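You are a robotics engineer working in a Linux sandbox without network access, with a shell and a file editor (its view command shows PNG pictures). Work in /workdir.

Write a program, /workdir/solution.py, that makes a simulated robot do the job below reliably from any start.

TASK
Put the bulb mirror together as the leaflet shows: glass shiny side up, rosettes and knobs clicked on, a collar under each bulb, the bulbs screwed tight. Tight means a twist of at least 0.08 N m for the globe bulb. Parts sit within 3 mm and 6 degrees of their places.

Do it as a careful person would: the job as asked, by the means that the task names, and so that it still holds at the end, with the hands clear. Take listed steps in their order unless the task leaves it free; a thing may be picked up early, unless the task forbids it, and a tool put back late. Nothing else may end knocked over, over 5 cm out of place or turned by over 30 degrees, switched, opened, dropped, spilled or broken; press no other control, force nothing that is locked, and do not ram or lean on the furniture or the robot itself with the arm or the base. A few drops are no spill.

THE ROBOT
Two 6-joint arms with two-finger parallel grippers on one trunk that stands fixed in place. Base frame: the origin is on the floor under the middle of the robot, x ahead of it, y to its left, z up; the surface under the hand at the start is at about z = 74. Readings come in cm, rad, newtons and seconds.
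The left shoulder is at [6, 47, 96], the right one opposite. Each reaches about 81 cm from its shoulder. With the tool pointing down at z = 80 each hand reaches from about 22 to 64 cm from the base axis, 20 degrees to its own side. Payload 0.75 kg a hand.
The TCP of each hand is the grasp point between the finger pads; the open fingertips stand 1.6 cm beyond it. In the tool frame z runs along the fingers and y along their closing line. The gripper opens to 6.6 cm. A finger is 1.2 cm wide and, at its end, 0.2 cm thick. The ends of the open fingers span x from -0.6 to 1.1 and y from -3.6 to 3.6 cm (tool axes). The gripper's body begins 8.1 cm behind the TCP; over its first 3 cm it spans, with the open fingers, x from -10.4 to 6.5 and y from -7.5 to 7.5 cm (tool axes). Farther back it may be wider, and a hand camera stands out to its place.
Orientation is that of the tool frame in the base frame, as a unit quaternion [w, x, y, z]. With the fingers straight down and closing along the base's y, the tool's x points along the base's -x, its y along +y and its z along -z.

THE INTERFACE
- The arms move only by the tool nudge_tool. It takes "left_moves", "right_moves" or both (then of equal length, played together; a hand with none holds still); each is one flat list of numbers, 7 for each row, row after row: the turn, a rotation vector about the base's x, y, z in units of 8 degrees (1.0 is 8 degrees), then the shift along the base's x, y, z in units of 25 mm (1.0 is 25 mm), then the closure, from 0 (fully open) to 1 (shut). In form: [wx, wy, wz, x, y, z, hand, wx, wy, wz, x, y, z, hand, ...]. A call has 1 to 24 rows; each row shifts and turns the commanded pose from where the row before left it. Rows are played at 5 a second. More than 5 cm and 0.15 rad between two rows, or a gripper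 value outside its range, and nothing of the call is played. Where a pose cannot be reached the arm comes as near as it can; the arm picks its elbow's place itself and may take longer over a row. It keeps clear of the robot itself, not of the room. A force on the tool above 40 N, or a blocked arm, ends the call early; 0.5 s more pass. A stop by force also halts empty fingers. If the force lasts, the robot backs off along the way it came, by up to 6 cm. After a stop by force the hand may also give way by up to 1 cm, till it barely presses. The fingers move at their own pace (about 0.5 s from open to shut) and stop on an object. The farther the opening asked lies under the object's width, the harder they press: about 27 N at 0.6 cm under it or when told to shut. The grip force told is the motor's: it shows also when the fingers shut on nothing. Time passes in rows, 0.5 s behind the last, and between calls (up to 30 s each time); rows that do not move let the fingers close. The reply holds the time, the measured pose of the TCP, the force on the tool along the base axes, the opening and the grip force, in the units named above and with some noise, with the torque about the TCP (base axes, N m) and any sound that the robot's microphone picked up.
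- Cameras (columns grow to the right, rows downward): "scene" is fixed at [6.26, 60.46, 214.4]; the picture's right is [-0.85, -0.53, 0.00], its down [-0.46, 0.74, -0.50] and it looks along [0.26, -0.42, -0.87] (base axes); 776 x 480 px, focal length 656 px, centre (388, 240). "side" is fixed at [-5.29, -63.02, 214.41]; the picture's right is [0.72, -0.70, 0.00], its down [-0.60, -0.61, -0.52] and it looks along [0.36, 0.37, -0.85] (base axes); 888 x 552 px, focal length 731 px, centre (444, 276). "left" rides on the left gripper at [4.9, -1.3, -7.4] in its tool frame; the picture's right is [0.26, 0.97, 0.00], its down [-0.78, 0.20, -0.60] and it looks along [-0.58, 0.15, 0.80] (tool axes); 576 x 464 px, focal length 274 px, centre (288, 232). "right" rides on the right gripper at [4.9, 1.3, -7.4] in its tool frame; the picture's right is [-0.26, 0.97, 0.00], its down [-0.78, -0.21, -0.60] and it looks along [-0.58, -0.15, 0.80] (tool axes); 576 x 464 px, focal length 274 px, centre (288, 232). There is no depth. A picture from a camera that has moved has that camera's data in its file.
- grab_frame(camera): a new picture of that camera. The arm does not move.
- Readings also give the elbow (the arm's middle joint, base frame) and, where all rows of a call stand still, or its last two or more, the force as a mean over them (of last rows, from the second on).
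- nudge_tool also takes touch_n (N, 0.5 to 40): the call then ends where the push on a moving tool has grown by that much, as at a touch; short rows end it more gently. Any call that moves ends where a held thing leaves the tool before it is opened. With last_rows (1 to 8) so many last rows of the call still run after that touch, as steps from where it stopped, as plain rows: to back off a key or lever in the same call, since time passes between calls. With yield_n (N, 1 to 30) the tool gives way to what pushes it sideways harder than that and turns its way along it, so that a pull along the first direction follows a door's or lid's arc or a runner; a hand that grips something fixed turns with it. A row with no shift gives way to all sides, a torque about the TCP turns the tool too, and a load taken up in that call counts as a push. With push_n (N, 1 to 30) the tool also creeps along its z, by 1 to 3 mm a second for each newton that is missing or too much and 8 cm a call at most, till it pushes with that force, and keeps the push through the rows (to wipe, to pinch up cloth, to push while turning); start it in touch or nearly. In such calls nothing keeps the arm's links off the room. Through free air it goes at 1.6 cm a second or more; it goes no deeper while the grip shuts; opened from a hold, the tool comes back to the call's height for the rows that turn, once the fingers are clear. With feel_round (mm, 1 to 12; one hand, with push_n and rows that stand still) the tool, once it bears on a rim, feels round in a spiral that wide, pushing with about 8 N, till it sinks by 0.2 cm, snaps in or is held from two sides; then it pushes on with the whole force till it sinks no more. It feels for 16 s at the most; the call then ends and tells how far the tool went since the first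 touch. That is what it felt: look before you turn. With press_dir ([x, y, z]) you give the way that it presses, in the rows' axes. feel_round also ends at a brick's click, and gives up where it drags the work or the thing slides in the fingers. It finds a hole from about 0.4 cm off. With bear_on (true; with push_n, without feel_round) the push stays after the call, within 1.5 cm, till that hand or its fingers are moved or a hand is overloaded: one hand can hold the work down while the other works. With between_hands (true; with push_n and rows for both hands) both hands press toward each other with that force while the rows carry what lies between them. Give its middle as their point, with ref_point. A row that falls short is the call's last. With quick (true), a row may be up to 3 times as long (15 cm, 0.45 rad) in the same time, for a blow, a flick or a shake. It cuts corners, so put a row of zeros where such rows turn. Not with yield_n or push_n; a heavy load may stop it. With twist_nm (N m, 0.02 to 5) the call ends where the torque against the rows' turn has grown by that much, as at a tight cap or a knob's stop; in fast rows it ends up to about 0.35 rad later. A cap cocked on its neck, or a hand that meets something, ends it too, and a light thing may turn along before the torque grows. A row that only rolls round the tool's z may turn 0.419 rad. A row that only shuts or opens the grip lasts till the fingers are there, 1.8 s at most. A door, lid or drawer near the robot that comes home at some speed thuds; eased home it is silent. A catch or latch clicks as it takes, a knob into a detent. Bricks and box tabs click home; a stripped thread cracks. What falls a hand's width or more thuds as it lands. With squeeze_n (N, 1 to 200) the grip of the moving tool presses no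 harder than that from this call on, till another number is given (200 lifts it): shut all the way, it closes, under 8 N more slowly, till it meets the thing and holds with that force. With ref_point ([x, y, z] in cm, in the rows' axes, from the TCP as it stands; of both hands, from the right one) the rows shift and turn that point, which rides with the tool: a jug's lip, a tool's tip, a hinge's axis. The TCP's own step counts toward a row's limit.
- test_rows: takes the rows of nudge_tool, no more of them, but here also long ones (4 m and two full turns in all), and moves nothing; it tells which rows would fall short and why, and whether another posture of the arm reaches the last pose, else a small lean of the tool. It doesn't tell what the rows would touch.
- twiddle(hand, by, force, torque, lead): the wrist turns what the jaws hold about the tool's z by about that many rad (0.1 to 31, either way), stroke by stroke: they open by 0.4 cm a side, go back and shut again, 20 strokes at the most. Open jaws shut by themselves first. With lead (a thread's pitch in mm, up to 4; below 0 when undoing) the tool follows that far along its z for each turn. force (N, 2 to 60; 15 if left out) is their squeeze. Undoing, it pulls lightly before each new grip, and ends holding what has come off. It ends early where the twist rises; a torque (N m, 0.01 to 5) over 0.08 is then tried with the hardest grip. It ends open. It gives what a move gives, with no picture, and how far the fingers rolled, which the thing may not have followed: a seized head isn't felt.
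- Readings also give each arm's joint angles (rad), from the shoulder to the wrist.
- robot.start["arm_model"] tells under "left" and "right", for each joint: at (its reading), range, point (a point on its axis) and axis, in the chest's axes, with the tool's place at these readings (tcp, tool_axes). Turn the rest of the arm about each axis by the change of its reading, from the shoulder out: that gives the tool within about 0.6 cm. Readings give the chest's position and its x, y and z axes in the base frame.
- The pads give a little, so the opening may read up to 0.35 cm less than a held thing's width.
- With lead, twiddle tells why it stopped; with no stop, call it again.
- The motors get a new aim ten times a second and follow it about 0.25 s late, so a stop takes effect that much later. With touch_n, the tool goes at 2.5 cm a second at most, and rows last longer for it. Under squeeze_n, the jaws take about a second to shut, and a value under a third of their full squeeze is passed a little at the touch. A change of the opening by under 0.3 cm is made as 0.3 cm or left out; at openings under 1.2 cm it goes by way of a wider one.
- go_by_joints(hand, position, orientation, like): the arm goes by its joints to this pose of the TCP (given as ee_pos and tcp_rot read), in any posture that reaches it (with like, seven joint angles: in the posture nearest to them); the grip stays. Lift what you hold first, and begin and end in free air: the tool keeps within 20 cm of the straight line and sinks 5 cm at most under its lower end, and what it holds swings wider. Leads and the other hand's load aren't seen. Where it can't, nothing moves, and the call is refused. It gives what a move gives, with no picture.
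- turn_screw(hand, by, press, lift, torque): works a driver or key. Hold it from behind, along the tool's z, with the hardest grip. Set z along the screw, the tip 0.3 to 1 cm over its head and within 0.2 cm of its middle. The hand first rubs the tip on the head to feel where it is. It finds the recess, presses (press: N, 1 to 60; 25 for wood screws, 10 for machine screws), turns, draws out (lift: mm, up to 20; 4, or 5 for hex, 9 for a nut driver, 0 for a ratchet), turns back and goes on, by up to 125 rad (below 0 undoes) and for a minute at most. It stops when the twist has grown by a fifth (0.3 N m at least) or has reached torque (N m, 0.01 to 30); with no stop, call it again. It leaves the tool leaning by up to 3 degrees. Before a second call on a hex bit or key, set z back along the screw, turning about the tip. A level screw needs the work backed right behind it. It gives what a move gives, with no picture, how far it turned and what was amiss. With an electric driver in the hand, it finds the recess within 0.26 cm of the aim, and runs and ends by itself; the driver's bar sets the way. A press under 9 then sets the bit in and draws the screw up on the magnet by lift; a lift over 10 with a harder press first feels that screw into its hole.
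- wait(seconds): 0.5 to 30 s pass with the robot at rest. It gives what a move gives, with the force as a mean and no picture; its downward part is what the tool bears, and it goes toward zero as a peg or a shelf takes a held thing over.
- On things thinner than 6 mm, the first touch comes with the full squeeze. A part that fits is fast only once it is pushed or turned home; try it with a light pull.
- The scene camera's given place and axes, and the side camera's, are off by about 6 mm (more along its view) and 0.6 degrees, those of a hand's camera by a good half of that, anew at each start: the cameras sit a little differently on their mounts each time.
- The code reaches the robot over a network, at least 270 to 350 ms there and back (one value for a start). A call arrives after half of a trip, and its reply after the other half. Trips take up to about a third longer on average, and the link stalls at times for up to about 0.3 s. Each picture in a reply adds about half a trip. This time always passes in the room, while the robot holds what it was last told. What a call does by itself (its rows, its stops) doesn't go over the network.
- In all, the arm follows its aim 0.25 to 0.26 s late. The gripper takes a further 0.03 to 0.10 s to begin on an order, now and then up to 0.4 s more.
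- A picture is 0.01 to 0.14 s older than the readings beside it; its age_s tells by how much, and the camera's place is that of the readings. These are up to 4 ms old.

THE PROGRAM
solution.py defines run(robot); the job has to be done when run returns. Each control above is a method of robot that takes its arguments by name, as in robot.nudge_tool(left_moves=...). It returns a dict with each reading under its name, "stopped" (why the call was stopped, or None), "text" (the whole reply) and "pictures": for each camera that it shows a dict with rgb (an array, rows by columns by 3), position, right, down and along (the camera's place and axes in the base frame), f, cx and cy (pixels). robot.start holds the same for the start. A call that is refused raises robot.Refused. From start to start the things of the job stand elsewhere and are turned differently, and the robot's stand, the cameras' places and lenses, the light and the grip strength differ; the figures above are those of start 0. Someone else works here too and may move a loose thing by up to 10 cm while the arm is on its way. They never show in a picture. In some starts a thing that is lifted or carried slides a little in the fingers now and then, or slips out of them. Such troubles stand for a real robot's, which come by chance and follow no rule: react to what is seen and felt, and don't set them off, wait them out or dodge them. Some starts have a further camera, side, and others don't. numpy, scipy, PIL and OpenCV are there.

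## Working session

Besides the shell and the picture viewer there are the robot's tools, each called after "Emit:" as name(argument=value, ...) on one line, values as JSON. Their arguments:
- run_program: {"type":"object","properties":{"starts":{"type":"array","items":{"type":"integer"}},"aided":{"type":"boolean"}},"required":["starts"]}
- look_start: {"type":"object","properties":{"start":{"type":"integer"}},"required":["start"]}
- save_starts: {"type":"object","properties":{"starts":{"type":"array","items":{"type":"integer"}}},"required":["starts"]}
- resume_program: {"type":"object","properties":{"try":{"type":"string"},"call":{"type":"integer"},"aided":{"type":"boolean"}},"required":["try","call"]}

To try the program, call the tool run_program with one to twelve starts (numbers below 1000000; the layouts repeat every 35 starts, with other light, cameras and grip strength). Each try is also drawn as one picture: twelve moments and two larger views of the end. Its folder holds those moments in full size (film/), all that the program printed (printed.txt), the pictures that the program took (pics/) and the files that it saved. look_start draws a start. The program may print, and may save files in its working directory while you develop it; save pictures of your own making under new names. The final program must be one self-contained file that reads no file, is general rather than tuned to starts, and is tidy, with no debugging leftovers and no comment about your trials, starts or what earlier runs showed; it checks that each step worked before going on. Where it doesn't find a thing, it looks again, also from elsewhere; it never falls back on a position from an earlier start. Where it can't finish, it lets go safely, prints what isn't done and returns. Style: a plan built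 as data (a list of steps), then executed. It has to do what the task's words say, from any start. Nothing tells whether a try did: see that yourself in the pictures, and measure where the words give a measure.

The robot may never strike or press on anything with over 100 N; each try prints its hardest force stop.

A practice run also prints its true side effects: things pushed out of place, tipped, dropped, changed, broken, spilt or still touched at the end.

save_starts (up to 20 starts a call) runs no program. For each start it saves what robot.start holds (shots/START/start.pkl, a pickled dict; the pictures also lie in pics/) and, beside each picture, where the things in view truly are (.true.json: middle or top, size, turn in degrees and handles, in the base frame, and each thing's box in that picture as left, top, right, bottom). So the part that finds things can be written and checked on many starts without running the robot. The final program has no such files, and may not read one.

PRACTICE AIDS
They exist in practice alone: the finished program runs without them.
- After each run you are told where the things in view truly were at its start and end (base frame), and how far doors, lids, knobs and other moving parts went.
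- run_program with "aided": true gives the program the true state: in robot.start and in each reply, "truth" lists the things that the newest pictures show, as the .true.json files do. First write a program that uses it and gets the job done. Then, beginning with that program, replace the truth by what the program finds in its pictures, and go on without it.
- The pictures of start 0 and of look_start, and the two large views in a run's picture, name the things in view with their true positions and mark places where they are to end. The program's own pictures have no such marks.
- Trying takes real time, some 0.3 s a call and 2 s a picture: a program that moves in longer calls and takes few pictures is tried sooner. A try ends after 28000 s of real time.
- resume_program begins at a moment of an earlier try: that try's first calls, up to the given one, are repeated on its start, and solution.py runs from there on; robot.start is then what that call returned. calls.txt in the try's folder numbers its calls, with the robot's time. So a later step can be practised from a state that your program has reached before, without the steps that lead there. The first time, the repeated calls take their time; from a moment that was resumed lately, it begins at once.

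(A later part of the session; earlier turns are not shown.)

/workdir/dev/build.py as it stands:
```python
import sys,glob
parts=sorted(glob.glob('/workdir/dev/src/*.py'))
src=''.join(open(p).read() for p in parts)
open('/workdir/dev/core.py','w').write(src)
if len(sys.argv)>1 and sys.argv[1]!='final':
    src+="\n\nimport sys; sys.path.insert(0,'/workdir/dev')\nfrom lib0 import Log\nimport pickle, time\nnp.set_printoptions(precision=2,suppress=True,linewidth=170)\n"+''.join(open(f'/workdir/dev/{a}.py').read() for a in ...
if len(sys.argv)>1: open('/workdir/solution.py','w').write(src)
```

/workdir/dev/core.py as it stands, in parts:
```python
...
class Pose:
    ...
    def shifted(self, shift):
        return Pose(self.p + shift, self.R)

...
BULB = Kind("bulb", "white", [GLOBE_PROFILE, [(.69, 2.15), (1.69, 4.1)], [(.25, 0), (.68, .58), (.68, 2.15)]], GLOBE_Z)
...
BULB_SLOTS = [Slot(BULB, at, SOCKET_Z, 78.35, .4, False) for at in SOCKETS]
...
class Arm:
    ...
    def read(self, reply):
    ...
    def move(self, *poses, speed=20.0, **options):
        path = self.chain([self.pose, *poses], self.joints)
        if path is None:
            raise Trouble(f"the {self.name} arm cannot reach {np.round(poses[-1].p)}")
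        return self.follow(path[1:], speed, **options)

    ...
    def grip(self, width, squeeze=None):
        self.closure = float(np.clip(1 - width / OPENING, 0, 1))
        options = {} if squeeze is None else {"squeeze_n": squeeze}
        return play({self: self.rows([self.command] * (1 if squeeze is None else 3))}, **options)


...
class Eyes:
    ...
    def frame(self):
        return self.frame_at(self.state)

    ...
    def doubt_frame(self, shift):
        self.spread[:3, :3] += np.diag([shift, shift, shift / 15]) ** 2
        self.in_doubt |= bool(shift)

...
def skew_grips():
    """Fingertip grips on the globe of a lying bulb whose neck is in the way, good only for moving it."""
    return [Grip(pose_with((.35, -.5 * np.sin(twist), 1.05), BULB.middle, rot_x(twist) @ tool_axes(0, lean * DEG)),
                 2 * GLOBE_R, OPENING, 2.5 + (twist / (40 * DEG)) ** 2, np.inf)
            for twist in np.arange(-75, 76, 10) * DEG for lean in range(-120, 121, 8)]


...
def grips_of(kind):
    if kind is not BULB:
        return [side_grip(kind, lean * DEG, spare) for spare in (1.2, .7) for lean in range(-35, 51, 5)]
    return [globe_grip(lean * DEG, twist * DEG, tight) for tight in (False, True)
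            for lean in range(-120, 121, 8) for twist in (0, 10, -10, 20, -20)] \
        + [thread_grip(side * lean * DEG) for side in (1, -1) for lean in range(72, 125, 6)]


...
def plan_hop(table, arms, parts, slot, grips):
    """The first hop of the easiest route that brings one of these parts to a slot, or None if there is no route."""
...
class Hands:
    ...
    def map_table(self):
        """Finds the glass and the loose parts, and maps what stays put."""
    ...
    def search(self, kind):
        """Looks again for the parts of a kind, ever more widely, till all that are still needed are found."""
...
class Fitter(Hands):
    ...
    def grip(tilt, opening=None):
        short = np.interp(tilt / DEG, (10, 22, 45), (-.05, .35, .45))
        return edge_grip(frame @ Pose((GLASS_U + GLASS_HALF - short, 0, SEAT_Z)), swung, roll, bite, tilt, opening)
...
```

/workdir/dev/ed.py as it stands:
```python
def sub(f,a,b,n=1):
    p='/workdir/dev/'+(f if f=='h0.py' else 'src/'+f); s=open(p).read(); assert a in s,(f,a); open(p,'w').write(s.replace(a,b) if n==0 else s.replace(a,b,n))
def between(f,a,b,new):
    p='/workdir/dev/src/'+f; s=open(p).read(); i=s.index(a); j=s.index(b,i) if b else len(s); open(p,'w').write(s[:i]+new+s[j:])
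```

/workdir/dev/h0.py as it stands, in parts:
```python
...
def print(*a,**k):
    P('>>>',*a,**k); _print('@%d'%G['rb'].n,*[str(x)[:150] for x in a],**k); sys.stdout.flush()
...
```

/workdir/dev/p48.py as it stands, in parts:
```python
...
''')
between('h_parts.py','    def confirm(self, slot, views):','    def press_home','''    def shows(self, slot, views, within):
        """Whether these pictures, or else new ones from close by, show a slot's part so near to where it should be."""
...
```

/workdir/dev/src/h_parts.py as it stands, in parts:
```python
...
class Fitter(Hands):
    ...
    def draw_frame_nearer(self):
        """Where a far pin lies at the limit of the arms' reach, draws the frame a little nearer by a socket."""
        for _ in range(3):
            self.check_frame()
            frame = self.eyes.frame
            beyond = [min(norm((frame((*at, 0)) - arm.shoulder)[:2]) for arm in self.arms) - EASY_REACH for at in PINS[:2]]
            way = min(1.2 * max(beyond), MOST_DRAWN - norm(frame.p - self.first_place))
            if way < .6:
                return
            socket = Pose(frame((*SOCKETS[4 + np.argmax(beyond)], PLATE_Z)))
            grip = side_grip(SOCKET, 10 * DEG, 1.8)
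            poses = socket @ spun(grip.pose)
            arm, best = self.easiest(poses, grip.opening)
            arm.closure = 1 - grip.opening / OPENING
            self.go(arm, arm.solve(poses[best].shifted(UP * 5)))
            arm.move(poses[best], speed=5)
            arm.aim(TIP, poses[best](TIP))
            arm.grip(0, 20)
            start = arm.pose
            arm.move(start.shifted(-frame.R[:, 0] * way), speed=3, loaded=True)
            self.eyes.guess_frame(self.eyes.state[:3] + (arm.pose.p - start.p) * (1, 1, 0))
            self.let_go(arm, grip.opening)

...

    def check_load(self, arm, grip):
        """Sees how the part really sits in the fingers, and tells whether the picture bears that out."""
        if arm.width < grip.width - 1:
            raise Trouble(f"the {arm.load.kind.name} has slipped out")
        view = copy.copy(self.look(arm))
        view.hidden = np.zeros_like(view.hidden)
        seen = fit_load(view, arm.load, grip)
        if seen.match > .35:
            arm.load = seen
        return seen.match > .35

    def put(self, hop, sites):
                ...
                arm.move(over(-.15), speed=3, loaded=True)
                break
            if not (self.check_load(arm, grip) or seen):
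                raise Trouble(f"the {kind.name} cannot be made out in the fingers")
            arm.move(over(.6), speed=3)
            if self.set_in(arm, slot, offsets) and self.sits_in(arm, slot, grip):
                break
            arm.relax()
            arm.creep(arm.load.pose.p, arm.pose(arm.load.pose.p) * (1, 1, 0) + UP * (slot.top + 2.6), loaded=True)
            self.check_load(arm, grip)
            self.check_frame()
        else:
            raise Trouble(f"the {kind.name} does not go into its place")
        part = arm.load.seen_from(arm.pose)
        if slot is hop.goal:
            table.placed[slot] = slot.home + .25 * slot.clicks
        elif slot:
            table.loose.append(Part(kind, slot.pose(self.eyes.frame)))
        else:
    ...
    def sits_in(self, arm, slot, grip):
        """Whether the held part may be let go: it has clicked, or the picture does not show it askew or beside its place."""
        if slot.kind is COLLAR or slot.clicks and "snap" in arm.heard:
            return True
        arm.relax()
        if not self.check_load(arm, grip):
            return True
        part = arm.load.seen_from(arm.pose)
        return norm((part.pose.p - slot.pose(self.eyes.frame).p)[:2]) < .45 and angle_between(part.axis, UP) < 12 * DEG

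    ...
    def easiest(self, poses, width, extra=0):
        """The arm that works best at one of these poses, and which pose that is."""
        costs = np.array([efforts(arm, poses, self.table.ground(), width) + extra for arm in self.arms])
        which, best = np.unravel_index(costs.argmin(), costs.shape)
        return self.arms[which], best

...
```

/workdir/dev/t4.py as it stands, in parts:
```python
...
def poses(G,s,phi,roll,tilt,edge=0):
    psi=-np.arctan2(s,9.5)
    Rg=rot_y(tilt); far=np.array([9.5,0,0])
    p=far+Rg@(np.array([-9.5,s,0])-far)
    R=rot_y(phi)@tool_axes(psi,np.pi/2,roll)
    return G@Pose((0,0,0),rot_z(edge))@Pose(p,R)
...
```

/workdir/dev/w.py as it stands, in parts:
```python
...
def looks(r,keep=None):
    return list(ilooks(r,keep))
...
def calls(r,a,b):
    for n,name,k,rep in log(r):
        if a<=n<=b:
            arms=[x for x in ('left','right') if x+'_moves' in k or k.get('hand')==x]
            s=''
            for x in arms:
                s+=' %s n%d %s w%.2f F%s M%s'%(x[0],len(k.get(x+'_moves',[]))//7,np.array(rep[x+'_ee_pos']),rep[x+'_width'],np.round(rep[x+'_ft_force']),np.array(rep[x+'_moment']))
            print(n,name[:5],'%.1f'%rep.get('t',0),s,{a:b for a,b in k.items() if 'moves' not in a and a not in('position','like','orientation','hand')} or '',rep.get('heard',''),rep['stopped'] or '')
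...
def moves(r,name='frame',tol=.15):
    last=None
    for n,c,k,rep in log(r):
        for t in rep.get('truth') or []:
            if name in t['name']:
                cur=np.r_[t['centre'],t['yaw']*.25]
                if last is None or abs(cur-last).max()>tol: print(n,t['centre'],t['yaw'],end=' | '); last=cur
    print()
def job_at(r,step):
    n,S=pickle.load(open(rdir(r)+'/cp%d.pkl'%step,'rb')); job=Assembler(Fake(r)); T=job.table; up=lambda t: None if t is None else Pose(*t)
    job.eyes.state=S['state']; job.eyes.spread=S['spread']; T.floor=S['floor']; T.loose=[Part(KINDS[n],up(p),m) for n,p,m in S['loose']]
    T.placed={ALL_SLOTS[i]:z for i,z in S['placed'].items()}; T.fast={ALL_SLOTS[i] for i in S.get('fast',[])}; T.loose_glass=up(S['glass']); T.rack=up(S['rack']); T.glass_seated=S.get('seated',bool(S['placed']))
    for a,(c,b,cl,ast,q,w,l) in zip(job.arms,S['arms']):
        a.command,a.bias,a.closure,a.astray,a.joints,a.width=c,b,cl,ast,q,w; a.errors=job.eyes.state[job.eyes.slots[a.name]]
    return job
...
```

```bash
cd /workdir/dev; python3 - <<'E'
from w import *
calls('42_64',68,100); moves('42_64'); print(); calls('42_81',68,90); moves('42_81'); calls('42_54',68,90); moves('42_54')
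E
sed -n '/^#3 /,/^#5 /p' ../runs/042_start64/detail.txt | cut -c1-200
```

```text
68 grab_ 0.0  {'camera': 'right'}  
69 nudge 149.9  r n14 [49.79 -4.88 84.22] w4.20 F[-6. -5.  0.] M[0.01 0.   0.04]   
70 nudge 152.3  r n8 [49.93 -4.79 79.5 ] w4.20 F[1. 0. 2.] M[0.01 0.02 0.04]   
71 nudge 154.4  r n3 [49.92 -4.86 79.3 ] w2.35 F[-1.  0.  3.] M[-0.22 -0.13 -0.13] {'squeeze_n': 20}  
72 nudge 157.9  r n11 [46.   -4.99 79.5 ] w0.00 F[-0. -1. -1.] M[-0.01 -0.06 -0.02]   stopped in row 11 (right hand): the held thing left the tool; the commanded pose is now the measured one
73 nudge 159.3  l n3 [ 25.37  54.78 105.  ] w6.60 F[-0. -0. -0.] M[-0.06  0.03  0.04] {'squeeze_n': 200}  
74 nudge 160.6  r n2 [46.   -4.99 79.51] w0.00 F[-0.  0. -0.] M[-0.01 -0.02 -0.01]   
75 nudge 162.3  r n3 [46.11 -4.88 79.5 ] w1.20 F[ 2.  2. -0.] M[-0.01  0.02  0.02] {'squeeze_n': 200}  
76 nudge 164.3  r n6 [45.73 -5.41 84.31] w1.20 F[ 1.  0. -2.] M[-0.01 -0.03  0.03]   
77 nudge 166.2  r n3 [45.77 -5.38 84.39] w6.60 F[ 2.  1. -3.] M[0.01 0.04 0.01] {'squeeze_n': 200}  
78 go_by 167.3  r n0 [45.77 -5.37 84.43] w6.60 F[-0.  1. -0.] M[-0.04  0.04  0.01]   
79 nudge 171.9  r n18 [ 24.73 -55.89 105.13] w6.60 F[3. 0. 1.] M[-0.04 -0.01 -0.04]   
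80 nudge 175.7  l n14 [41.88 15.6  93.15] w6.60 F[-4.  4. -0.] M[ 0.    0.09 -0.04]   
81 grab_ 0.0  {'camera': 'left'}  
82 nudge 180.3  l n14 [ 25.74  54.67 105.14] w6.60 F[2. 1. 1.] M[-0.04 -0.05  0.05]   
83 nudge 184.8  r n18 [38.81  0.03 90.85] w6.60 F[-2. -4. -1.] M[-0.05  0.01  0.05]   
84 grab_ 0.0  {'camera': 'right'}  
85 nudge 187.9  r n6 [49.1  -5.1  84.39] w4.20 F[-5. -4. -0.] M[-0.06  0.   -0.01]   
86 nudge 190.4  r n8 [49.28 -4.87 79.48] w4.20 F[0. 0. 2.] M[-0.03  0.02 -0.04]   
87 nudge 192.4  r n5 [49.19 -4.92 79.59] w4.20 F[ 5.  6. -2.] M[-0.08  0.   -0.04]   
88 nudge 194.4  r n3 [49.25 -5.   79.64] w2.37 F[ 5.  6. -0.] M[-0.19 -0.08 -0.15] {'squeeze_n': 20}  
89 nudge 197.6  r n9 [45.65 -5.14 79.76] w0.00 F[-1. -1.  0.] M[-0.03 -0.05  0.03]   stopped in row 9 (right hand): the held thing left the tool; the commanded pose is now the measured one
90 nudge 199.1  l n3 [ 25.56  54.68 105.01] w6.60 F[-0. -2. -1.] M[0.   0.   0.03] {'squeeze_n': 200}  
91 nudge 200.3  r n2 [45.63 -5.17 79.77] w0.00 F[-3. -2.  0.] M[ 0.01 -0.06 -0.02]   
92 nudge 202.1  r n3 [45.72 -5.02 79.75] w1.20 F[2. 2. 0.] M[-0.01  0.02  0.  ] {'squeeze_n': 200}  
93 nudge 204.1  r n6 [45.32 -5.61 84.51] w1.20 F[ 1.  1. -2.] M[ 0.05  0.01 -0.01]   
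94 nudge 205.8  r n3 [45.32 -5.6  84.64] w6.60 F[ 1.  1. -2.] M[ 0.03  0.05 -0.02] {'squeeze_n': 200}  
95 go_by 206.8  r n0 [45.29 -5.63 84.67] w6.60 F[ 0.  0. -1.] M[-0.04  0.   -0.01]   
96 nudge 211.4  r n18 [ 24.68 -55.94 105.19] w6.60 F[2. 0. 1.] M[-0.05 -0.01 -0.01]   
97 nudge 215.1  l n14 [41.96 15.36 93.22] w6.60 F[-4.  4.  0.] M[-0.02  0.04 -0.02]   
98 grab_ 0.0  {'camera': 'left'}  
99 nudge 219.8  l n14 [ 25.78  54.59 105.07] w6.60 F[ 3. -0.  2.] M[-0.02 -0.05  0.02]   
100 nudge 224.3  r n18 [38.33  0.1  90.76] w6.60 F[-2. -4. -0.] M[-0.01 -0.05  0.06]   
1 [54.9, 9.9, 76.8] -86.0 | 72 [54.5, 9.6, 76.8] -87.0 | 89 [54.2, 9.4, 76.8] -88.0 | 105 [53.2, 8.6, 76.8] -91.0 | 115 [52.8, 8.4, 76.8] -93.0 | 124 [52.4, 8.2, 76.8] -94.0 | 

68 grab_ 0.0  {'camera': 'right'}  
69 nudge 157.8  r n14 [ 48.98 -10.53  84.51] w4.20 F[-5. -3. -0.] M[-0.04 -0.02  0.02]   
70 nudge 160.3  r n8 [ 49.33 -10.78  79.61] w4.20 F[0. 0. 1.] M[-0.06  0.04  0.06]   
71 nudge 162.4  r n3 [ 49.31 -10.68  79.52] w2.36 F[1. 0. 5.] M[0.08 0.21 0.06] {'squeeze_n': 20}  
72 nudge 166.1  r n9 [ 46.95 -12.15  79.6 ] w0.00 F[-6. -4.  2.] M[ 0.06 -0.02 -0.01]   stopped in row 9 (right hand): the held thing left the tool; the commanded pose is now the measured one
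73 nudge 167.6  l n3 [ 24.35  55.34 105.1 ] w6.60 F[-0.  1. -0.] M[0.   0.02 0.  ] {'squeeze_n': 200}  
74 nudge 168.9  r n2 [ 46.94 -12.16  79.58] w0.00 F[-3. -3.  1.] M[-0.04  0.1  -0.03]   
75 nudge 170.6  r n3 [ 47.05 -12.01  79.61] w1.20 F[-1. -1. -0.] M[-0.06  0.05 -0.01] {'squeeze_n': 200}  
76 nudge 172.7  r n6 [ 46.69 -12.28  84.31] w1.20 F[ 1.  0. -3.] M[ 0.08 -0.02 -0.01]   
77 nudge 174.6  r n3 [ 46.75 -12.2   84.58] w6.60 F[-1.  0. -2.] M[ 0.04  0.01 -0.01] {'squeeze_n': 200}  
78 go_by 175.8  r n0 [ 46.74 -12.19  84.61] w6.60 F[-0. -0. -0.] M[ 0.02 -0.03  0.01]   
79 nudge 180.0  r n16 [ 25.06 -54.16 104.93] w6.60 F[ 2. -0.  2.] M[-0.04 -0.03 -0.05]   
80 nudge 184.0  l n15 [42.83 10.85 93.1 ] w6.60 F[-4.  4. -2.] M[ 0.01 -0.01 -0.04]   
81 grab_ 0.0  {'camera': 'left'}  
82 nudge 189.2  l n15 [ 24.71  55.5  105.19] w6.60 F[3. 0. 2.] M[-0.02  0.    0.01]   
83 nudge 193.6  r n17 [39.62 -3.59 91.52] w6.60 F[-4. -5.  0.] M[ 0.06 -0.02  0.03]   
84 grab_ 0.0  {'camera': 'right'}  
85 nudge 198.1  r n13 [ 48.4  -11.16  84.46] w4.20 F[-5. -5. -0.] M[0.09 0.   0.03]   
86 nudge 200.6  r n8 [ 48.52 -11.08  79.59] w4.20 F[-0.  0.  2.] M[-0.01  0.08  0.06]   
87 nudge 202.1  r n3 [ 48.43 -11.11  79.58] w4.20 F[ 5.  4. -1.] M[-0.05  0.01 -0.02]   
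88 nudge 204.5  r n3 [ 48.34 -11.09  79.65] w2.38 F[ 2.  2. -1.] M[-0.15  0.05 -0.05] {'squeeze_n': 20}  
89 nudge 206.7  r n6 [ 47.13 -11.37  79.72] w2.40 F[13.  9. -0.] M[-0.15  0.1  -0.07]   
90 nudge 208.0  r n2 [ 47.13 -11.36  79.72] w2.40 F[2. 2. 1.] M[-0.19  0.24 -0.04]   
1 [55.0, 4.3, 76.8] -90.0 | 72 [54.6, 4.1, 76.8] -91.0 | 89 [53.9, 3.6, 76.8] -93.0 | 531 [53.7, 3.8, 76.8] -94.0 | 740 [53.5, 3.9, 76.8] -94.0 | 983 [53.0, 4.1, 76.8] -93.0 | 985 [52.8, 4.1, 76.8] -92.0 | 
68 grab_ 0.0  {'camera': 'right'}  
69 nudge 151.9  r n20 [ 24.42 -55.5  105.  ] w6.61 F[2. 0. 1.] M[-0.06 -0.03  0.03]   
70 nudge 156.1  l n16 [48.98 10.34 84.44] w4.22 F[-4.  4.  0.] M[ 0.02  0.05 -0.01]   
71 nudge 158.6  l n8 [49.21 10.19 79.68] w4.22 F[0. 0. 1.] M[ 0.    0.03 -0.04]   
72 nudge 160.0  l n3 [49.11 10.18 79.76] w4.22 F[ 5. -3. -0.] M[ 0.03 -0.01  0.03]   
73 nudge 162.0  l n3 [49.   10.12 79.79] w2.36 F[ 2. -2. -0.] M[0.17 0.05 0.01] {'squeeze_n': 20}  
74 nudge 164.3  l n7 [47.08 10.46 79.91] w2.36 F[11. -8. -0.] M[ 0.28 -0.06 -0.05]   
75 nudge 165.5  l n2 [47.07 10.47 79.9 ] w2.36 F[ 2. -2. -0.] M[0.26 0.04 0.  ]   
76 nudge 167.1  l n3 [47.11 10.43 79.91] w4.26 F[ 2. -0. -2.] M[0.   0.01 0.  ] {'squeeze_n': 200}  
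77 nudge 169.1  l n6 [46.57 10.54 84.78] w4.26 F[ 1. -1. -2.] M[ 0.01 -0.03  0.01]   
78 nudge 171.3  l n6 [39.15  3.72 92.56] w6.61 F[ 1. -0. -2.] M[-0.01 -0.03  0.01]   
79 grab_ 0.0  {'camera': 'left'}  
80 nudge 174.4  l n7 [47.48 10.39 84.53] w4.22 F[ 1. -0.  1.] M[0.01 0.05 0.03]   
81 nudge 176.9  l n8 [47.49 10.37 79.68] w4.22 F[-0.  0.  2.] M[0.02 0.05 0.01]   
82 nudge 178.9  l n3 [47.36 10.42 79.48] w2.39 F[0. 0. 5.] M[ 0.02  0.08 -0.04] {'squeeze_n': 20}  
83 nudge 180.8  l n5 [47.14 10.47 79.51] w2.39 F[11. -9. -6.] M[ 0.22 -0.04  0.04]   
84 nudge 182.0  l n2 [47.14 10.48 79.5 ] w2.39 F[ 2. -2. -2.] M[0.32 0.11 0.09]   
85 nudge 183.7  l n3 [47.18 10.43 79.52] w4.18 F[ 2. -2. -1.] M[ 0.04  0.05 -0.02] {'squeeze_n': 200}  
86 nudge 185.7  l n6 [46.53 10.54 84.42] w4.18 F[ 1.  0. -3.] M[-0.01 -0.05  0.05]   
87 nudge 188.0  l n7 [39.6   3.82 92.72] w6.57 F[ 0. -1. -1.] M[ 0.01 -0.04  0.04]   
88 grab_ 0.0  {'camera': 'left'}  
89 nudge 191.1  l n6 [47.33 10.34 84.7 ] w4.18 F[ 0. -1.  2.] M[0.   0.03 0.04]   
90 nudge 193.5  l n8 [47.34 10.36 79.76] w4.18 F[ 1. -1.  2.] M[0.02 0.07 0.05]   
1 [54.4, -4.6, 76.8] -92.0 | 74 [53.5, -4.1, 76.8] -89.0 | 479 [53.3, -4.0, 76.8] -89.0 | 495 [53.2, -3.9, 76.8] -88.0 | 519 [53.0, -3.8, 76.8] -88.0 | 531 [52.9, -3.7, 76.8] -87.0 | 635 [52.7, -3.6, 76.8] -87.0 | 857 [52.7, -3.7, 76.8] -88.0 | 
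#3 call 68 t 136 bring the frame within reach
>>> bring the frame within reach: stopped in row 11 (right hand): the held thing left the tool; the commanded pose is now the measured one
  regs ++ cpu 2
#3 call 84 t 185 bring the frame within reach
>>> bring the frame within reach: stopped in row 9 (right hand): the held thing left the tool; the commanded pose is now the measured one
  regs ++ cpu 1
#3 call 101 t 224 bring the frame within reach
  regs ++ cpu 2
#4 call 127 t 276 lay the glass
  glass [ 6.17 34.03 76.84] [ 0.33 -0.12  3.08] 0.97 [([52.4, 8.2, 76.8], -94.0, 0), ([60.8, 41.7, 76.8], -91.0, 0)]
  glassplan (np.float64(0.17453292519943295), -1.5707963267948966, array([-0.26,  0.27,  2.26, -1.24, -0.39, -0.6 ]), array([-0.94,  0.58,  1.24, -2.33, -1.08,  0.26]))
  glass [ 6.3  34.   76.81] [ 0.29 -0.03  3.39] 0.85 [([52.4, 8.2, 76.8], -94.0, 0), ([60.8, 41.7, 76.8], -91.0, 0)]
  regs ++- cpu 2
#5 call 157 t 353 seat the glass
```

View /workdir/runs/042_start64/film.png

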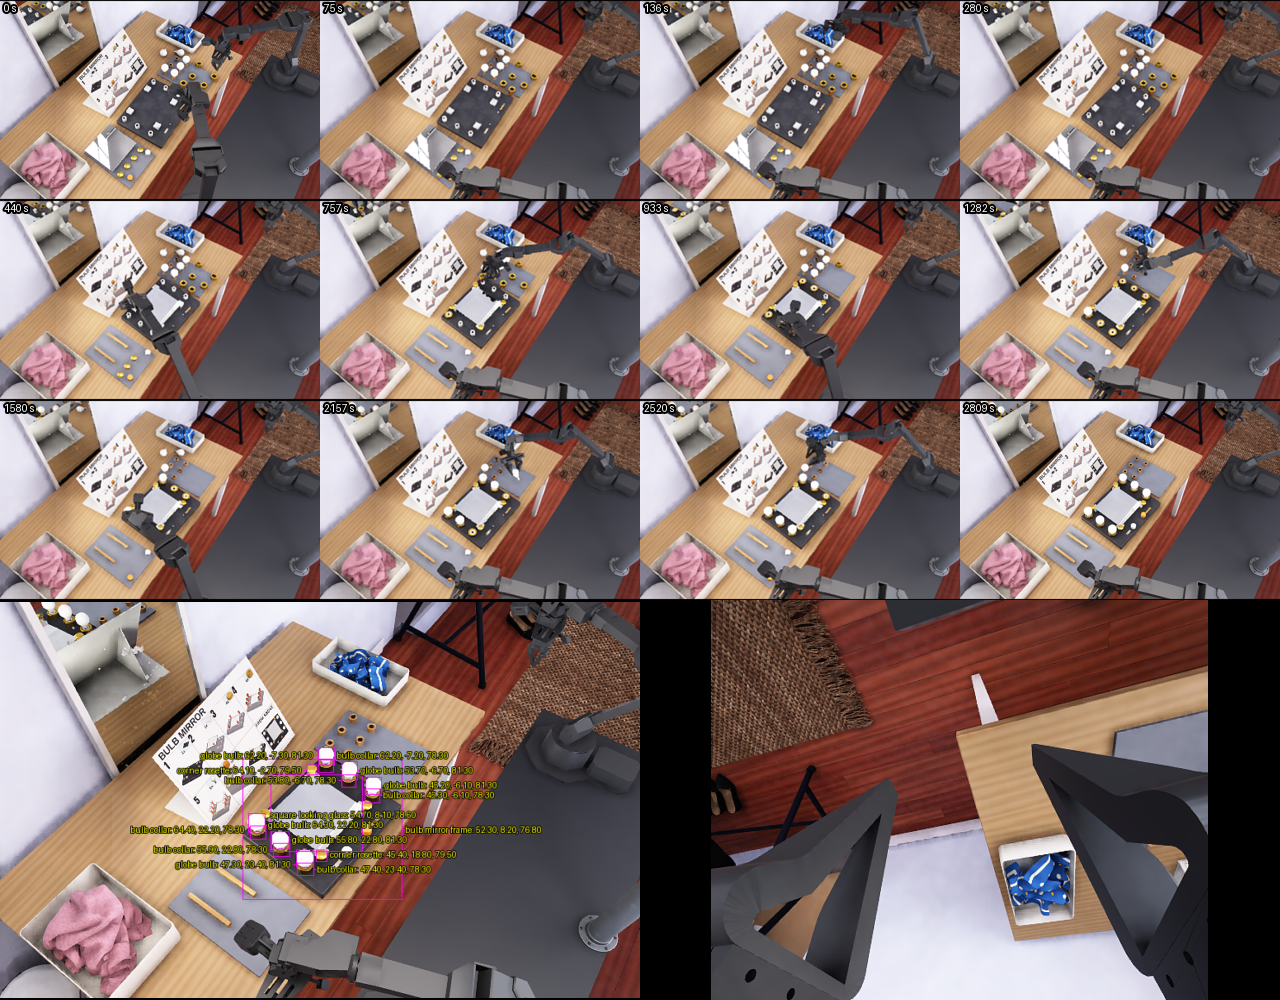

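```bash
cd /workdir/dev; for s in 64 54 81 63; do stat -c '%n %y' ../runs/042_start$s/start.pkl ../runs/042_start$s/detail.txt | cut -c1-70; done; sed -n '/^#29 /,/^#31 /p' ../runs/042_start81/detail.txt | cut -c1-250; echo; sed -n '/^#31 /,/^#32 /p' ../runs/042_start64/detail.txt | cut -c1-250
```

```text
../runs/042_start64/start.pkl 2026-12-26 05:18:21.495393972 +0000
../runs/042_start64/detail.txt 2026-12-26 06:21:26.305959303 +0000
../runs/042_start54/start.pkl 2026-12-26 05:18:21.183990477 +0000
../runs/042_start54/detail.txt 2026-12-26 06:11:38.817985686 +0000
../runs/042_start81/start.pkl 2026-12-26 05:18:17.953345260 +0000
../runs/042_start81/detail.txt 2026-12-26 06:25:38.729947967 +0000
../runs/042_start63/start.pkl 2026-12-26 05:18:20.430561982 +0000
../runs/042_start63/detail.txt 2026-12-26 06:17:24.329970170 +0000
#29 call 891 t 2049 set the bulb at (-6.0, 14.8)
  hop right [ 76.3 -31.   76.3] t71 a136 m0.86 lean 48 tw -20 open 5.2 -> [ 46.7 -10.6  78.4] cost 19.1 @891
  hop right [ 76.3 -31.   76.3] t71 a136 m0.86 lean -48 tw 35 open 6.6 -> [ 52.4 -28.7  75.3] cost 16.0 @891
   m0.88   again [-0.8 -0.4  1.4] 1  truth[-3 -1  2] t71
   load 0.88 [0.26 0.08 1.5 ] lean -48 y 34   truth[-1  0  1] t72
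   load 0.87 [0.26 0.08 1.5 ] lean -48 y 34   truth[-1  0  0] t75
  closer bulb [ 48.3 -26.1  77.2] t71 a150 m0.00 -> [ 48.5 -26.3  77.4] t71 a145 m1.00
  hop right [ 48.5 -26.3  77.4] t71 a145 m1.00 lean 32 tw 0 open 5.7 -> [ 46.7 -10.7  78.4] cost 4.8 @910
   m0.79   again [1.1 0.1 0.2] 1  truth[-1  1  4] t71
   load 0.69 [0.16 0.07 0.18] lean 29 y -2   truth[-1  0  2] t68
   load 0.80 [0.13 0.06 0.24] lean 29 y -1 reg  truth[-1  1  0] t1
   load 0.68 [0.14 0.07 0.23] lean 29 y -2 reg  truth[-2  1  0] t0
   in h[ 3  2 19]  d[ 2 -1  8]  c[0 0 2]  L[0 0 0]  F 3.7 
   load 0.61 [0.17 0.06 0.19] lean 29 y -2 reg  truth[-2  1  0] t0
  hop left [ 46.7 -10.7  83.8] m1.00 lean 48 tw 0 open 5.7 -> goal cost 1.2 @933
   m0.86   again [0.4 0.5 0.3] 0  truth[-1  1  0] t0
   load 0.57 [ 0.54  0.01 -0.  ] lean 28 y 1 reg  truth[0 0 0] t22
   load 0.67 [0.54 0.01 0.01] lean 27 y 1 reg  truth[0 0 1] t1
   load 0.64 [0.54 0.02 0.03] lean 27 y 1 reg  truth[0 1 1] t0
   in h[ 2 -1 19]  d[-1  1  8]  c[-2  1  0]  F 0.7 
   load 0.37 [ 0.56  0.01 -0.05] lean 41 y 5 reg  truth[-4 -1  1] t0
>>> sits_in no
   load 0.68 [ 0.57  0.01 -0.07] lean 27 y 2 reg  truth[-1  0  1] t3
   load 0.69 [ 0.56  0.02 -0.04] lean 26 y 2 reg  truth[0 1 1] t1
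   load 0.61 [ 0.56  0.01 -0.06] lean 26 y 2 reg  truth[0 0 1] t1
   in h[ 1  0 14]  d[0 0 7]  c[-1  1  0]  F 3.0 
   load 0.38 [ 0.64  0.01 -0.15] lean 39 y 7 reg  truth[-4  0  1] t0
>>> sits_in no
   load 0.71 [ 0.63  0.01 -0.13] lean 25 y 3 reg  truth[0 0 0] t3
   load 0.73 [ 0.64  0.01 -0.14] lean 25 y 3 reg  truth[-1  0  0] t0
   load 0.65 [ 0.64  0.01 -0.14] lean 25 y 3 reg  truth[0 0 1] t1
   in h[ 3 -1 17]  d[ 0 -1  8]  c[0 0 2]  F 1.1 
   load 0.41 [ 0.69  0.01 -0.18] lean 38 y 6 reg  truth[-5  0  1] t0
>>> sits_in no
   load 0.42 [ 0.69  0.   -0.19] lean 37 y 6   truth[-11   3   1] t0
   load 0.55 [ 0.66  0.01 -0.1 ] lean 27 y 4   truth[-9  2  0] t11
   load 0.56 [ 0.65  0.02 -0.1 ] lean 27 y 4   truth[-8  2  1] t1
   in h[ 2 -1 17]  d[ 1  0 11]  c[ 5 -1 10]  d[ 5 -2 17]  h[ 5 -1 17]  d[ 4  2 10]  c[7 1 9]  d[11  0 19]  h[ 3  2 18]  d[ 2  3 10]  c[6 3 9]  d[ 8  2 16]  h[-1  2 16]  d[-4  3  6]  c[-2  1  2]  L[-2  0  0]  F 4.6 
   load 0.64 [ 0.5   0.02 -0.26] lean 41 y 2   truth[-8  2  0] t15
>>> sits_in no
   load 0.62 [ 0.5   0.01 -0.3 ] lean 41 y 2   truth[-8  2  0] t13
>>> set the bulb at (-6.0, 14.8): the bulb does not go into its place
   load 0.59 [ 0.57  0.   -0.39] lean 41 y 2 reg  truth[-1  1  0] t1
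   load 0.56 [ 0.52  0.01 -0.33] lean 41 y 2 reg  truth[0 0 1] t1
   in h[ 2 -1 17]  d[ 0 -1 11]  c[ 0 -1  6]  c[0 0 0]  F 4.5 
   load 0.46 [ 0.53  0.01 -0.39] lean 41 y 1 reg  truth[0 1 1] t0
  regs ----++--+++++++++++++++++------+++++++ cpu 39
#29 call 1041 t 2322 set the bulb at (-6.0, 14.8)
  hop left [ 46.6 -10.8  83.8] m1.00 lean 48 tw 0 open 5.7 -> goal cost 1.3 @1041
   m0.92   again [-1.2  1.1  0.7] 0  truth[-1  1  1] t0
   load 0.65 [0.36 0.03 0.03] lean 48 y 0 reg  truth[1 0 0] t2
   load 0.67 [ 0.35  0.02 -0.  ] lean 48 y 0 reg  truth[0 0 0] t1
   load 0.66 [ 0.36  0.02 -0.01] lean 48 y 0 reg  truth[0 0 0] t1
   in h[ 2 -2 16]  d[ 0 -1  8]  c[0 0 1]  F 1.2 
   load 0.57 [0.33 0.03 0.04] lean 50 y 0 reg  truth[1 0 1] t0
   at globe m0.85 [-0.2 -0.6  0.2] -
  regs +++++- cpu 7
#30 call 1063 t 2368 screw tight the bulb at (-6.0, 14.8)
  strokes ('left', 15, array([-80.,  20.]))
   at globe m0.97 [-0.5 -0.2  0.9] +
 0.04 0.03 0.07 0.05 0.00 0.06 0.02 0.06 0.08 0.02 0.22 0.12 0.21 0.10   at globe m0.90 [-0.4  0.8  1.6] +
  regs ++ cpu 2
#31 call 1125 t 2560 set the bulb at (-6.0, -14.8)

#31 call 1075 t 2432 set the bulb at (-6.0, -14.8)
  hop None @1075
  hop None @1075
>>> set the bulb at (-6.0, -14.8): no bulb is within reach
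  closer bulb [ 66.7 -15.2  80.3] m0.72 -> [ 66.5 -15.3  80.3] m1.00
  search bulb ['[ 66.5 -15.3  80.3] m1.00']
  regs ++-+-+---++- cpu 17
#31 call 1106 t 2514 set the bulb at (-6.0, -14.8)
  hop right [ 66.5 -15.3  80.3] m1.00 lean 40 tw 0 open 5.7 -> goal cost 0.7 @1106
   m0.71   again [ 0.6 -0.1  0.8] 0  truth[ 1 -1  1] t0
   load 0.77 [0.18 0.04 0.12] lean 40 y -0 reg  truth[ 2 -1  1] t1
   load 0.82 [0.24 0.04 0.12] lean 40 y -0 reg  truth[ 1 -1  0] t1
   load 0.76 [0.21 0.04 0.14] lean 40 y 0 reg  truth[ 1 -1  1] t0
   in h[ 0  1 17]  d[ 0 -1  7]  c[0 0 2]  F 1.4 
   load 0.54 [0.19 0.03 0.18] lean 41 y 1 reg  truth[ 0 -1  0] t0
   at globe m0.72 [-0.7 -0.   0.8] +
  regs ++++++ cpu 6
#32 call 1128 t 2551 screw tight the bulb at (-6.0, -14.8)
```

```bash
cd /workdir/dev; df -h /workdir | tail -1; du -sh ../runs; du -sh ../runs/042_start64/*; free -m; python3 - <<'E'
import glob,re
rows=[]
for f in sorted(glob.glob('/workdir/runs/04[012]_*/detail.txt')):
    L=open(f).read().split('\n'); tag=''
    for i,l in enumerate(L):
        if l.startswith('#'): tag=l
        if 'bulb' in tag and l.startswith('   in ') and L[i+1].startswith('   load') and L[i-1].startswith('   load'):
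            a=re.search(r'lean (-?\d+)',L[i-1]); b=re.search(r'load ([\d.]+).*lean (-?\d+) y (-?\d+).*?(t\d+)?$',L[i+1].strip())
            rows.append((float(b[1]),int(a[1]),int(b[2])-int(a[1]),b[4],'NO' if 'sits_in no' in L[i+2] else ''))
print(len(rows)); print(*sorted(rows)[:45],sep=' '); print([r for r in rows if abs(r[2])>3 or r[4]])
E
```

```text
/dev/vda        252G  9.5G   72G  12% /
7.6G	../runs
32K	../runs/042_start64/calls.txt
976K	../runs/042_start64/cp0.pkl
976K	../runs/042_start64/cp1.pkl
980K	../runs/042_start64/cp10.pkl
980K	../runs/042_start64/cp12.pkl
980K	../runs/042_start64/cp14.pkl
980K	../runs/042_start64/cp15.pkl
980K	../runs/042_start64/cp16.pkl
980K	../runs/042_start64/cp17.pkl
980K	../runs/042_start64/cp18.pkl
976K	../runs/042_start64/cp19.pkl
976K	../runs/042_start64/cp2.pkl
976K	../runs/042_start64/cp20.pkl
976K	../runs/042_start64/cp21.pkl
976K	../runs/042_start64/cp22.pkl
976K	../runs/042_start64/cp23.pkl
976K	../runs/042_start64/cp24.pkl
976K	../runs/042_start64/cp25.pkl
976K	../runs/042_start64/cp26.pkl
976K	../runs/042_start64/cp27.pkl
976K	../runs/042_start64/cp28.pkl
976K	../runs/042_start64/cp29.pkl
980K	../runs/042_start64/cp3.pkl
976K	../runs/042_start64/cp30.pkl
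976K	../runs/042_start64/cp31.pkl
976K	../runs/042_start64/cp32.pkl
976K	../runs/042_start64/cp33.pkl
976K	../runs/042_start64/cp35.pkl
980K	../runs/042_start64/cp4.pkl
980K	../runs/042_start64/cp5.pkl
980K	../runs/042_start64/cp6.pkl
980K	../runs/042_start64/cp8.pkl
976K	../runs/042_start64/cp99.pkl
24K	../runs/042_start64/detail.txt
4.1M	../runs/042_start64/film
1.9M	../runs/042_start64/film.png
4.8M	../runs/042_start64/log.pkl
96M	../runs/042_start64/looks.pkl
99M	../runs/042_start64/pics
4.0K	../runs/042_start64/printed.txt
136K	../runs/042_start64/solution.py
4.1M	../runs/042_start64/start.pkl
               total        used        free      shared  buff/cache   available
Mem:            3984         331        3400          13         494        3653
Swap:              0           0           0
98
(0.34, 32, 25, 't0', '') (0.37, 27, 14, 't0', 'NO') (0.38, 26, 13, 't0', 'NO') (0.41, 25, 13, 't0', 'NO') (0.46, 41, 0, 't0', '') (0.46, 49, 1, 't0', '') (0.48, 48, 0, 't0', '') (0.49, 32, -2, 't0', '') (0.5, 32, 0, 't0', '') (0.5, 47, 0, 't1', '') (0.5, 49, 12, 't10', '') (0.51, 32, 0, 't0', '') (0.51, 40, 0, 't0', '') (0.51, 48, -1, 't0', '') (0.51, 48, 0, 't0', '') (0.52, 31, -1, 't0', '') (0.52, 47, -1, 't0', '') (0.52, 48, 1, 't0', '') (0.52, 56, 1, 't2', '') (0.54, 40, 1, 't0', '') (0.55, 29, -1, 't0', '') (0.55, 32, 1, 't2', '') (0.55, 41, 1, 't0', '') (0.55, 51, -1, 't0', '') (0.56, 41, 1, 't3', '') (0.56, 43, 2, 't0', '') (0.57, 32, 0, 't0', '') (0.57, 33, -1, 't0', '') (0.57, 33, 0, 't0', '') (0.57, 48, 2, 't0', '') (0.58, 31, 0, 't0', '') (0.58, 32, 0, 't1', '') (0.58, 33, -2, 't0', '') (0.58, 33, 0, 't1', '') (0.58, 49, 1, 't0', '') (0.59, 33, -1, 't0', '') (0.59, 48, 0, 't1', '') (0.59, 49, 2, 't0', '') (0.6, 33, -2, 't0', '') (0.6, 48, 1, 't1', '') (0.61, 29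, 0, 't0', '') (0.61, 33, -1, 't0', '') (0.61, 34, 1, 't0', '') (0.61, 39, -1, 't0', '') (0.61, 40, 0, 't0', '')
[(0.65, 32, 6, 't7', ''), (0.63, 31, 6, 't6', ''), (0.5, 49, 12, 't10', ''), (0.74, 33, 6, 't6', ''), (0.62, 31, 5, 't5', ''), (0.34, 32, 25, 't0', ''), (0.77, 40, 7, 't7', ''), (0.37, 27, 14, 't0', 'NO'), (0.38, 26, 13, 't0', 'NO'), (0.41, 25, 13, 't0', 'NO'), (0.64, 27, 14, 't15', 'NO'), (0.63, 32, 7, 't7', '')]
```

```bash
cd /workdir/dev; cat > p49.py <<'E'
from ed import *
sub('h_parts.py','def check_load(self, arm, grip):','def check_load(self, arm, grip, least=.35):')
sub('h_parts.py','''        if seen.match > .35:
            arm.load = seen
        return seen.match > .35
''','''        if seen.match > least:
            arm.load = seen
        return seen.match > least
''')
sub('h_parts.py','''        if not self.check_load(arm, grip):
            return True
''','''        if not self.check_load(arm, grip, .45):
            return True
''')
sub('h_parts.py','''UP * (slot.top + 2.6), loaded=True)
''','''UP * (slot.top + 2.6), loaded=True)
            self.eyes.doubt_frame(.4)
''')
sub('h_parts.py','''            arm, best = self.easiest(poses, grip.opening)
''','''            arm, best = self.easiest(poses, grip.opening, 20 * (1 - abs(poses.R[..., 1] @ frame.R[:, 0])))
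''')
sub('h_parts.py','''            arm.grip(0, 20)
            start = arm.pose
            arm.move(start.shifted(-frame.R[:, 0] * way), speed=3, loaded=True)
''','''            arm.grip(0, 20)
            arm.grip(0, 200)
            start = arm.pose
            arm.move(start.shifted(-frame.R[:, 0] * min(way + 1, 3.5)), speed=3, loaded=True)
''')
E
PYTHONPATH=. python3 p49.py; python3 build.py h0; cat > q46.py <<'E'
from w import *
import resource
r='42_64'; V=looks(r,lambda L:L['tag']=='map the table'); job=job_at(r,2); job.eyes.state=V[-1].S['state']
it=iter([[v for v in V if v.arm=='left'],[v for v in V if v.arm=='right']]); job.look_round=lambda l: next(it)
print(resource.getrusage(0).ru_maxrss/1000); job.map_table(); print(resource.getrusage(0).ru_maxrss/1000)
print([(p.centre,round(p.match,2)) for p in job.table.loose if p.kind is BULB])
plan_hop(job.table,job.arms,[p for p in job.table.loose if p.kind is BULB],BULB_SLOTS[0],grips_of(BULB)+skew_grips()); print(resource.getrusage(0).ru_maxrss/1000)
E
python3 q46.py; grep -n "found\|closer bulb" ../runs/042_start64/detail.txt | cut -c1-250
```

```text
294.928
323.988
[(array([ 67.25, -34.78,  76.44]), np.float64(0.86)), (array([ 76.4 , -27.94,  76.42]), np.float64(0.83)), (array([ 59.59, -22.07,  80.25]), np.float64(0.82)), (array([ 59.62, -28.66,  80.25]), np.float64(0.78)), (array([ 59.56, -15.48,  80.25]), np.float64(0.7)), (array([ 66.53, -15.47,  80.25]), np.float64(0.67))]
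467.664
143:  closer bulb [ 59.6 -15.5  80.3] m0.70 -> [ 59.5 -15.3  80.3] m1.00
144:  closer bulb [ 66.5 -15.5  80.3] m0.67 -> None
209:  closer bulb [ 49.  -23.8  77.4] t71 a-90 m0.00 -> [ 48.9 -23.8  77.4] t71 a-87 m1.00
230:  closer bulb [ 50.1 -23.1  77.3] t71 a-31 m0.00 -> [ 49.6 -22.9  77.3] t68 a-28 m1.00
256:  closer bulb [ 66.7 -15.2  80.3] m0.72 -> [ 66.5 -15.3  80.3] m1.00
```

```bash
cd /workdir/dev; sed -n 1,135p src/c_vision.py; python3 -c "
import resource,core; print(resource.getrusage(0).ru_maxrss/1000)"
```

```text
# ---------------------------------------------------------------- pictures and outlines

FINGER = np.array([(.83, 0, 1.6), (-.14, 0, 1.6), (.83, .2, 1.6), (-.14, .2, 1.6), (1.68, 2.0, -2.5),
                   (1.9, .4, -3.7), (-2.5, .67, -5.0), (-2.5, 2.0, -5.0)])
FINGER_ROOT = box((-2.6, 3.0), (.4, 3.3), (-4.0, -6.6))


def finger_solids(width):
    """Both fingers as convex solids in the tool's frame."""
    return [(shape + (0, width / 2, 0)) * (1, side, 1) for side in (1, -1) for shape in (FINGER, FINGER_ROOT)]


def disc(radius):
    reach = np.arange(-int(radius + .01), int(radius + .01) + 1)
    return (np.hypot(*np.meshgrid(reach, reach)) < radius + .3).astype(np.uint8)


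class View:
    """A picture, with the pose of the camera that took it (x right, y down, z along)."""

    def __init__(self, picture):
        self.rgb = np.asarray(picture["rgb"])
        self.height, self.width = self.rgb.shape[:2]
        self.f, self.centre = picture["f"], np.array([picture["cx"], picture["cy"]]) - .5
        axes = np.column_stack([picture["right"], picture["down"], picture["along"]])
        self.told = Pose(picture["position"], Rotation.from_matrix(axes).as_matrix())
        self.pose = self.told
        self.tool = None
        self.hidden = np.zeros((self.height, self.width), bool)
        self.colour = cv2.GaussianBlur(self.rgb.astype(np.float32), (0, 0), .7)
        self.white = self.colour.min(2)
        red, green, blue = cv2.split(self.colour)
        yellow, warm = (green - blue) / (green + blue + 12), (red - green) / (red + green + 12)
        redness = warm / np.maximum(yellow, .05)
        gleam = ramp(green, 215, 245) * ramp(yellow, .03, .07)
        self.rich = 400 * np.maximum(yellow, .5 * gleam - .1)
        self.shades = {"white": self.white * ramp(yellow, .16, .06) * ramp(warm, .16, .06),
                       "gold": 160 * np.maximum(ramp(yellow, .17, .36), gleam) * ramp(redness, .62, .42),
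                       "orange": 160 * ramp(yellow, .16, .32) * ramp(redness, .24, .36),
                       "wood": 160 * ramp(yellow, .04, .1) * ramp(warm, .03, .08),
                       "brown": 160 * ramp(warm, .06, .18) * ramp(redness, .45, .65)}
        self.shades["brass"] = self.shades["gold"] * green / 160

    def project(self, points, pose=None):
        """Pixels and depths of points."""
        pose = pose or self.pose
        local = (np.asarray(points) - pose.p) @ pose.R
        return local[..., :2] / np.maximum(local[..., 2:], .3) * self.f + self.centre, local[..., 2]

    def ray(self, pixel):
        return unit(self.pose.R @ np.append((np.asarray(pixel) - self.centre) / self.f, 1))

    def on_level(self, pixel, z):
        ray = self.ray(pixel)
        return self.pose.p + ray * (z - self.pose.p[2]) / min(ray[2], -1e-3)

    def paint(self, canvas, points, value=1, pose=None):
        pixels, depth = self.project(points, pose)
        if depth.max() > 1:
            hull = cv2.convexHull(np.clip(pixels, -4000, 4000).astype(np.float32))
            cv2.fillConvexPoly(canvas, (hull * 8).round().astype(np.int32), value, shift=3)

    def mask(self, solids, margin):
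        """The pixels that these solids cover."""
        canvas = np.zeros((self.height, self.width), np.uint8)
        for solid in solids:
            self.paint(canvas, solid)
        return cv2.dilate(canvas, disc(margin)) > 0

    def hide(self, solids, margin=4):
        """Marks what these solids cover as not to be used."""
        self.hidden = self.hidden | self.mask(solids, margin)

    def without(self, solids, margin=3):
        """The same picture, less what these solids cover."""
        view = copy.copy(self)
        view.hide(solids, margin)
        return view

    def usable(self, pixels, border=3):
        inside = np.all((pixels > border) & (pixels < np.array([self.width, self.height]) - 1 - border), axis=-1)
        at = np.where(inside[..., None], pixels, 0).round().astype(int)
        return inside & ~self.hidden[at[..., 1], at[..., 0]]

    def sample(self, image, pixels):
        shape = pixels.shape[:-1]
        flat = (pixels if pixels.ndim == 3 else pixels.reshape(1, -1, 2)).astype(np.float32)
        values = cv2.remap(image, flat[..., 0], flat[..., 1], cv2.INTER_LINEAR, borderMode=cv2.BORDER_REPLICATE)
        return values.reshape(shape + image.shape[2:])

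    def from_above(self, image, z, xs, ys):
        """The picture spread over a level grid: rows follow xs and columns ys."""
        grid = np.stack([*np.meshgrid(xs, ys, indexing="ij"), np.full((len(xs), len(ys)), z)], -1)
        pixels, depth = self.project(grid)
        return self.sample(image, pixels), self.usable(pixels) & (depth > 1)


def outline(view, camera, solids, holes=(), step=3.0):
    """Points along the outline of a union of convex solids and of holes: place, pixel and normal to the dark side."""
    hulls = []
    for index, solid in enumerate([*solids, *holes]):
        pixels, depth = view.project(solid, camera)
        if depth.min() > 2 and np.all(pixels.max(0) > 0) and np.all(pixels.min(0) < (view.width, view.height)):
            order = cv2.convexHull(pixels.astype(np.float32), returnPoints=False)[:, 0]
            corners = pixels[order]
            sides = np.roll(corners, -1, 0) - corners
            lengths = np.linalg.norm(sides, axis=1) + 1e-6
            normals = np.column_stack([sides[:, 1], -sides[:, 0]]) / lengths[:, None]
            hulls.append((index >= len(solids), solid[order], depth[order], corners, lengths, normals))
    found = [np.zeros((0, 7))]
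    for hull in hulls:
        is_hole, points, depth, corners, lengths, normals = hull
        marks = np.concatenate([[0], np.cumsum(lengths)])
        along = np.arange(min(step, marks[-1]) / 2, marks[-1], min(step, marks[-1] / 12))
        i = np.searchsorted(marks, along) - 1
        j, share = (i + 1) % len(points), (along - marks[i]) / lengths[i]
        pixels = corners[i] + (corners[j] - corners[i]) * share[:, None]
        share = share * depth[i] / (share * depth[i] + (1 - share) * depth[j])
        keep = view.usable(pixels)
        for other in hulls:
            near = np.all(other[3].min(0) < corners.max(0) + 2) and np.all(other[3].max(0) > corners.min(0) - 2)
            if near and other is not hull and not is_hole and not other[0]:
                keep &= ((pixels + 2 * normals[i]) @ other[5].T - (other[3] * other[5]).sum(1)).max(1) > 0
        found.append(np.column_stack([points[i] + (points[j] - points[i]) * share[:, None], pixels,
                                      normals[i] * (-1 if is_hole else 1)])[keep])
    found = np.vstack(found)
    return found[:, :3], found[:, 3:5], found[:, 5:]


def find_edges(view, image, pixels, normals, reach, cap=None):
    """How far along each normal the image falls most steeply, and by how much; cap limits it above its outer end."""
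    steps = np.arange(-reach - 1.5, reach + 1.51, .5)
    profile = view.sample(image, pixels[:, None] + normals[:, None] * steps[:, None])
    if cap:
89.392
```

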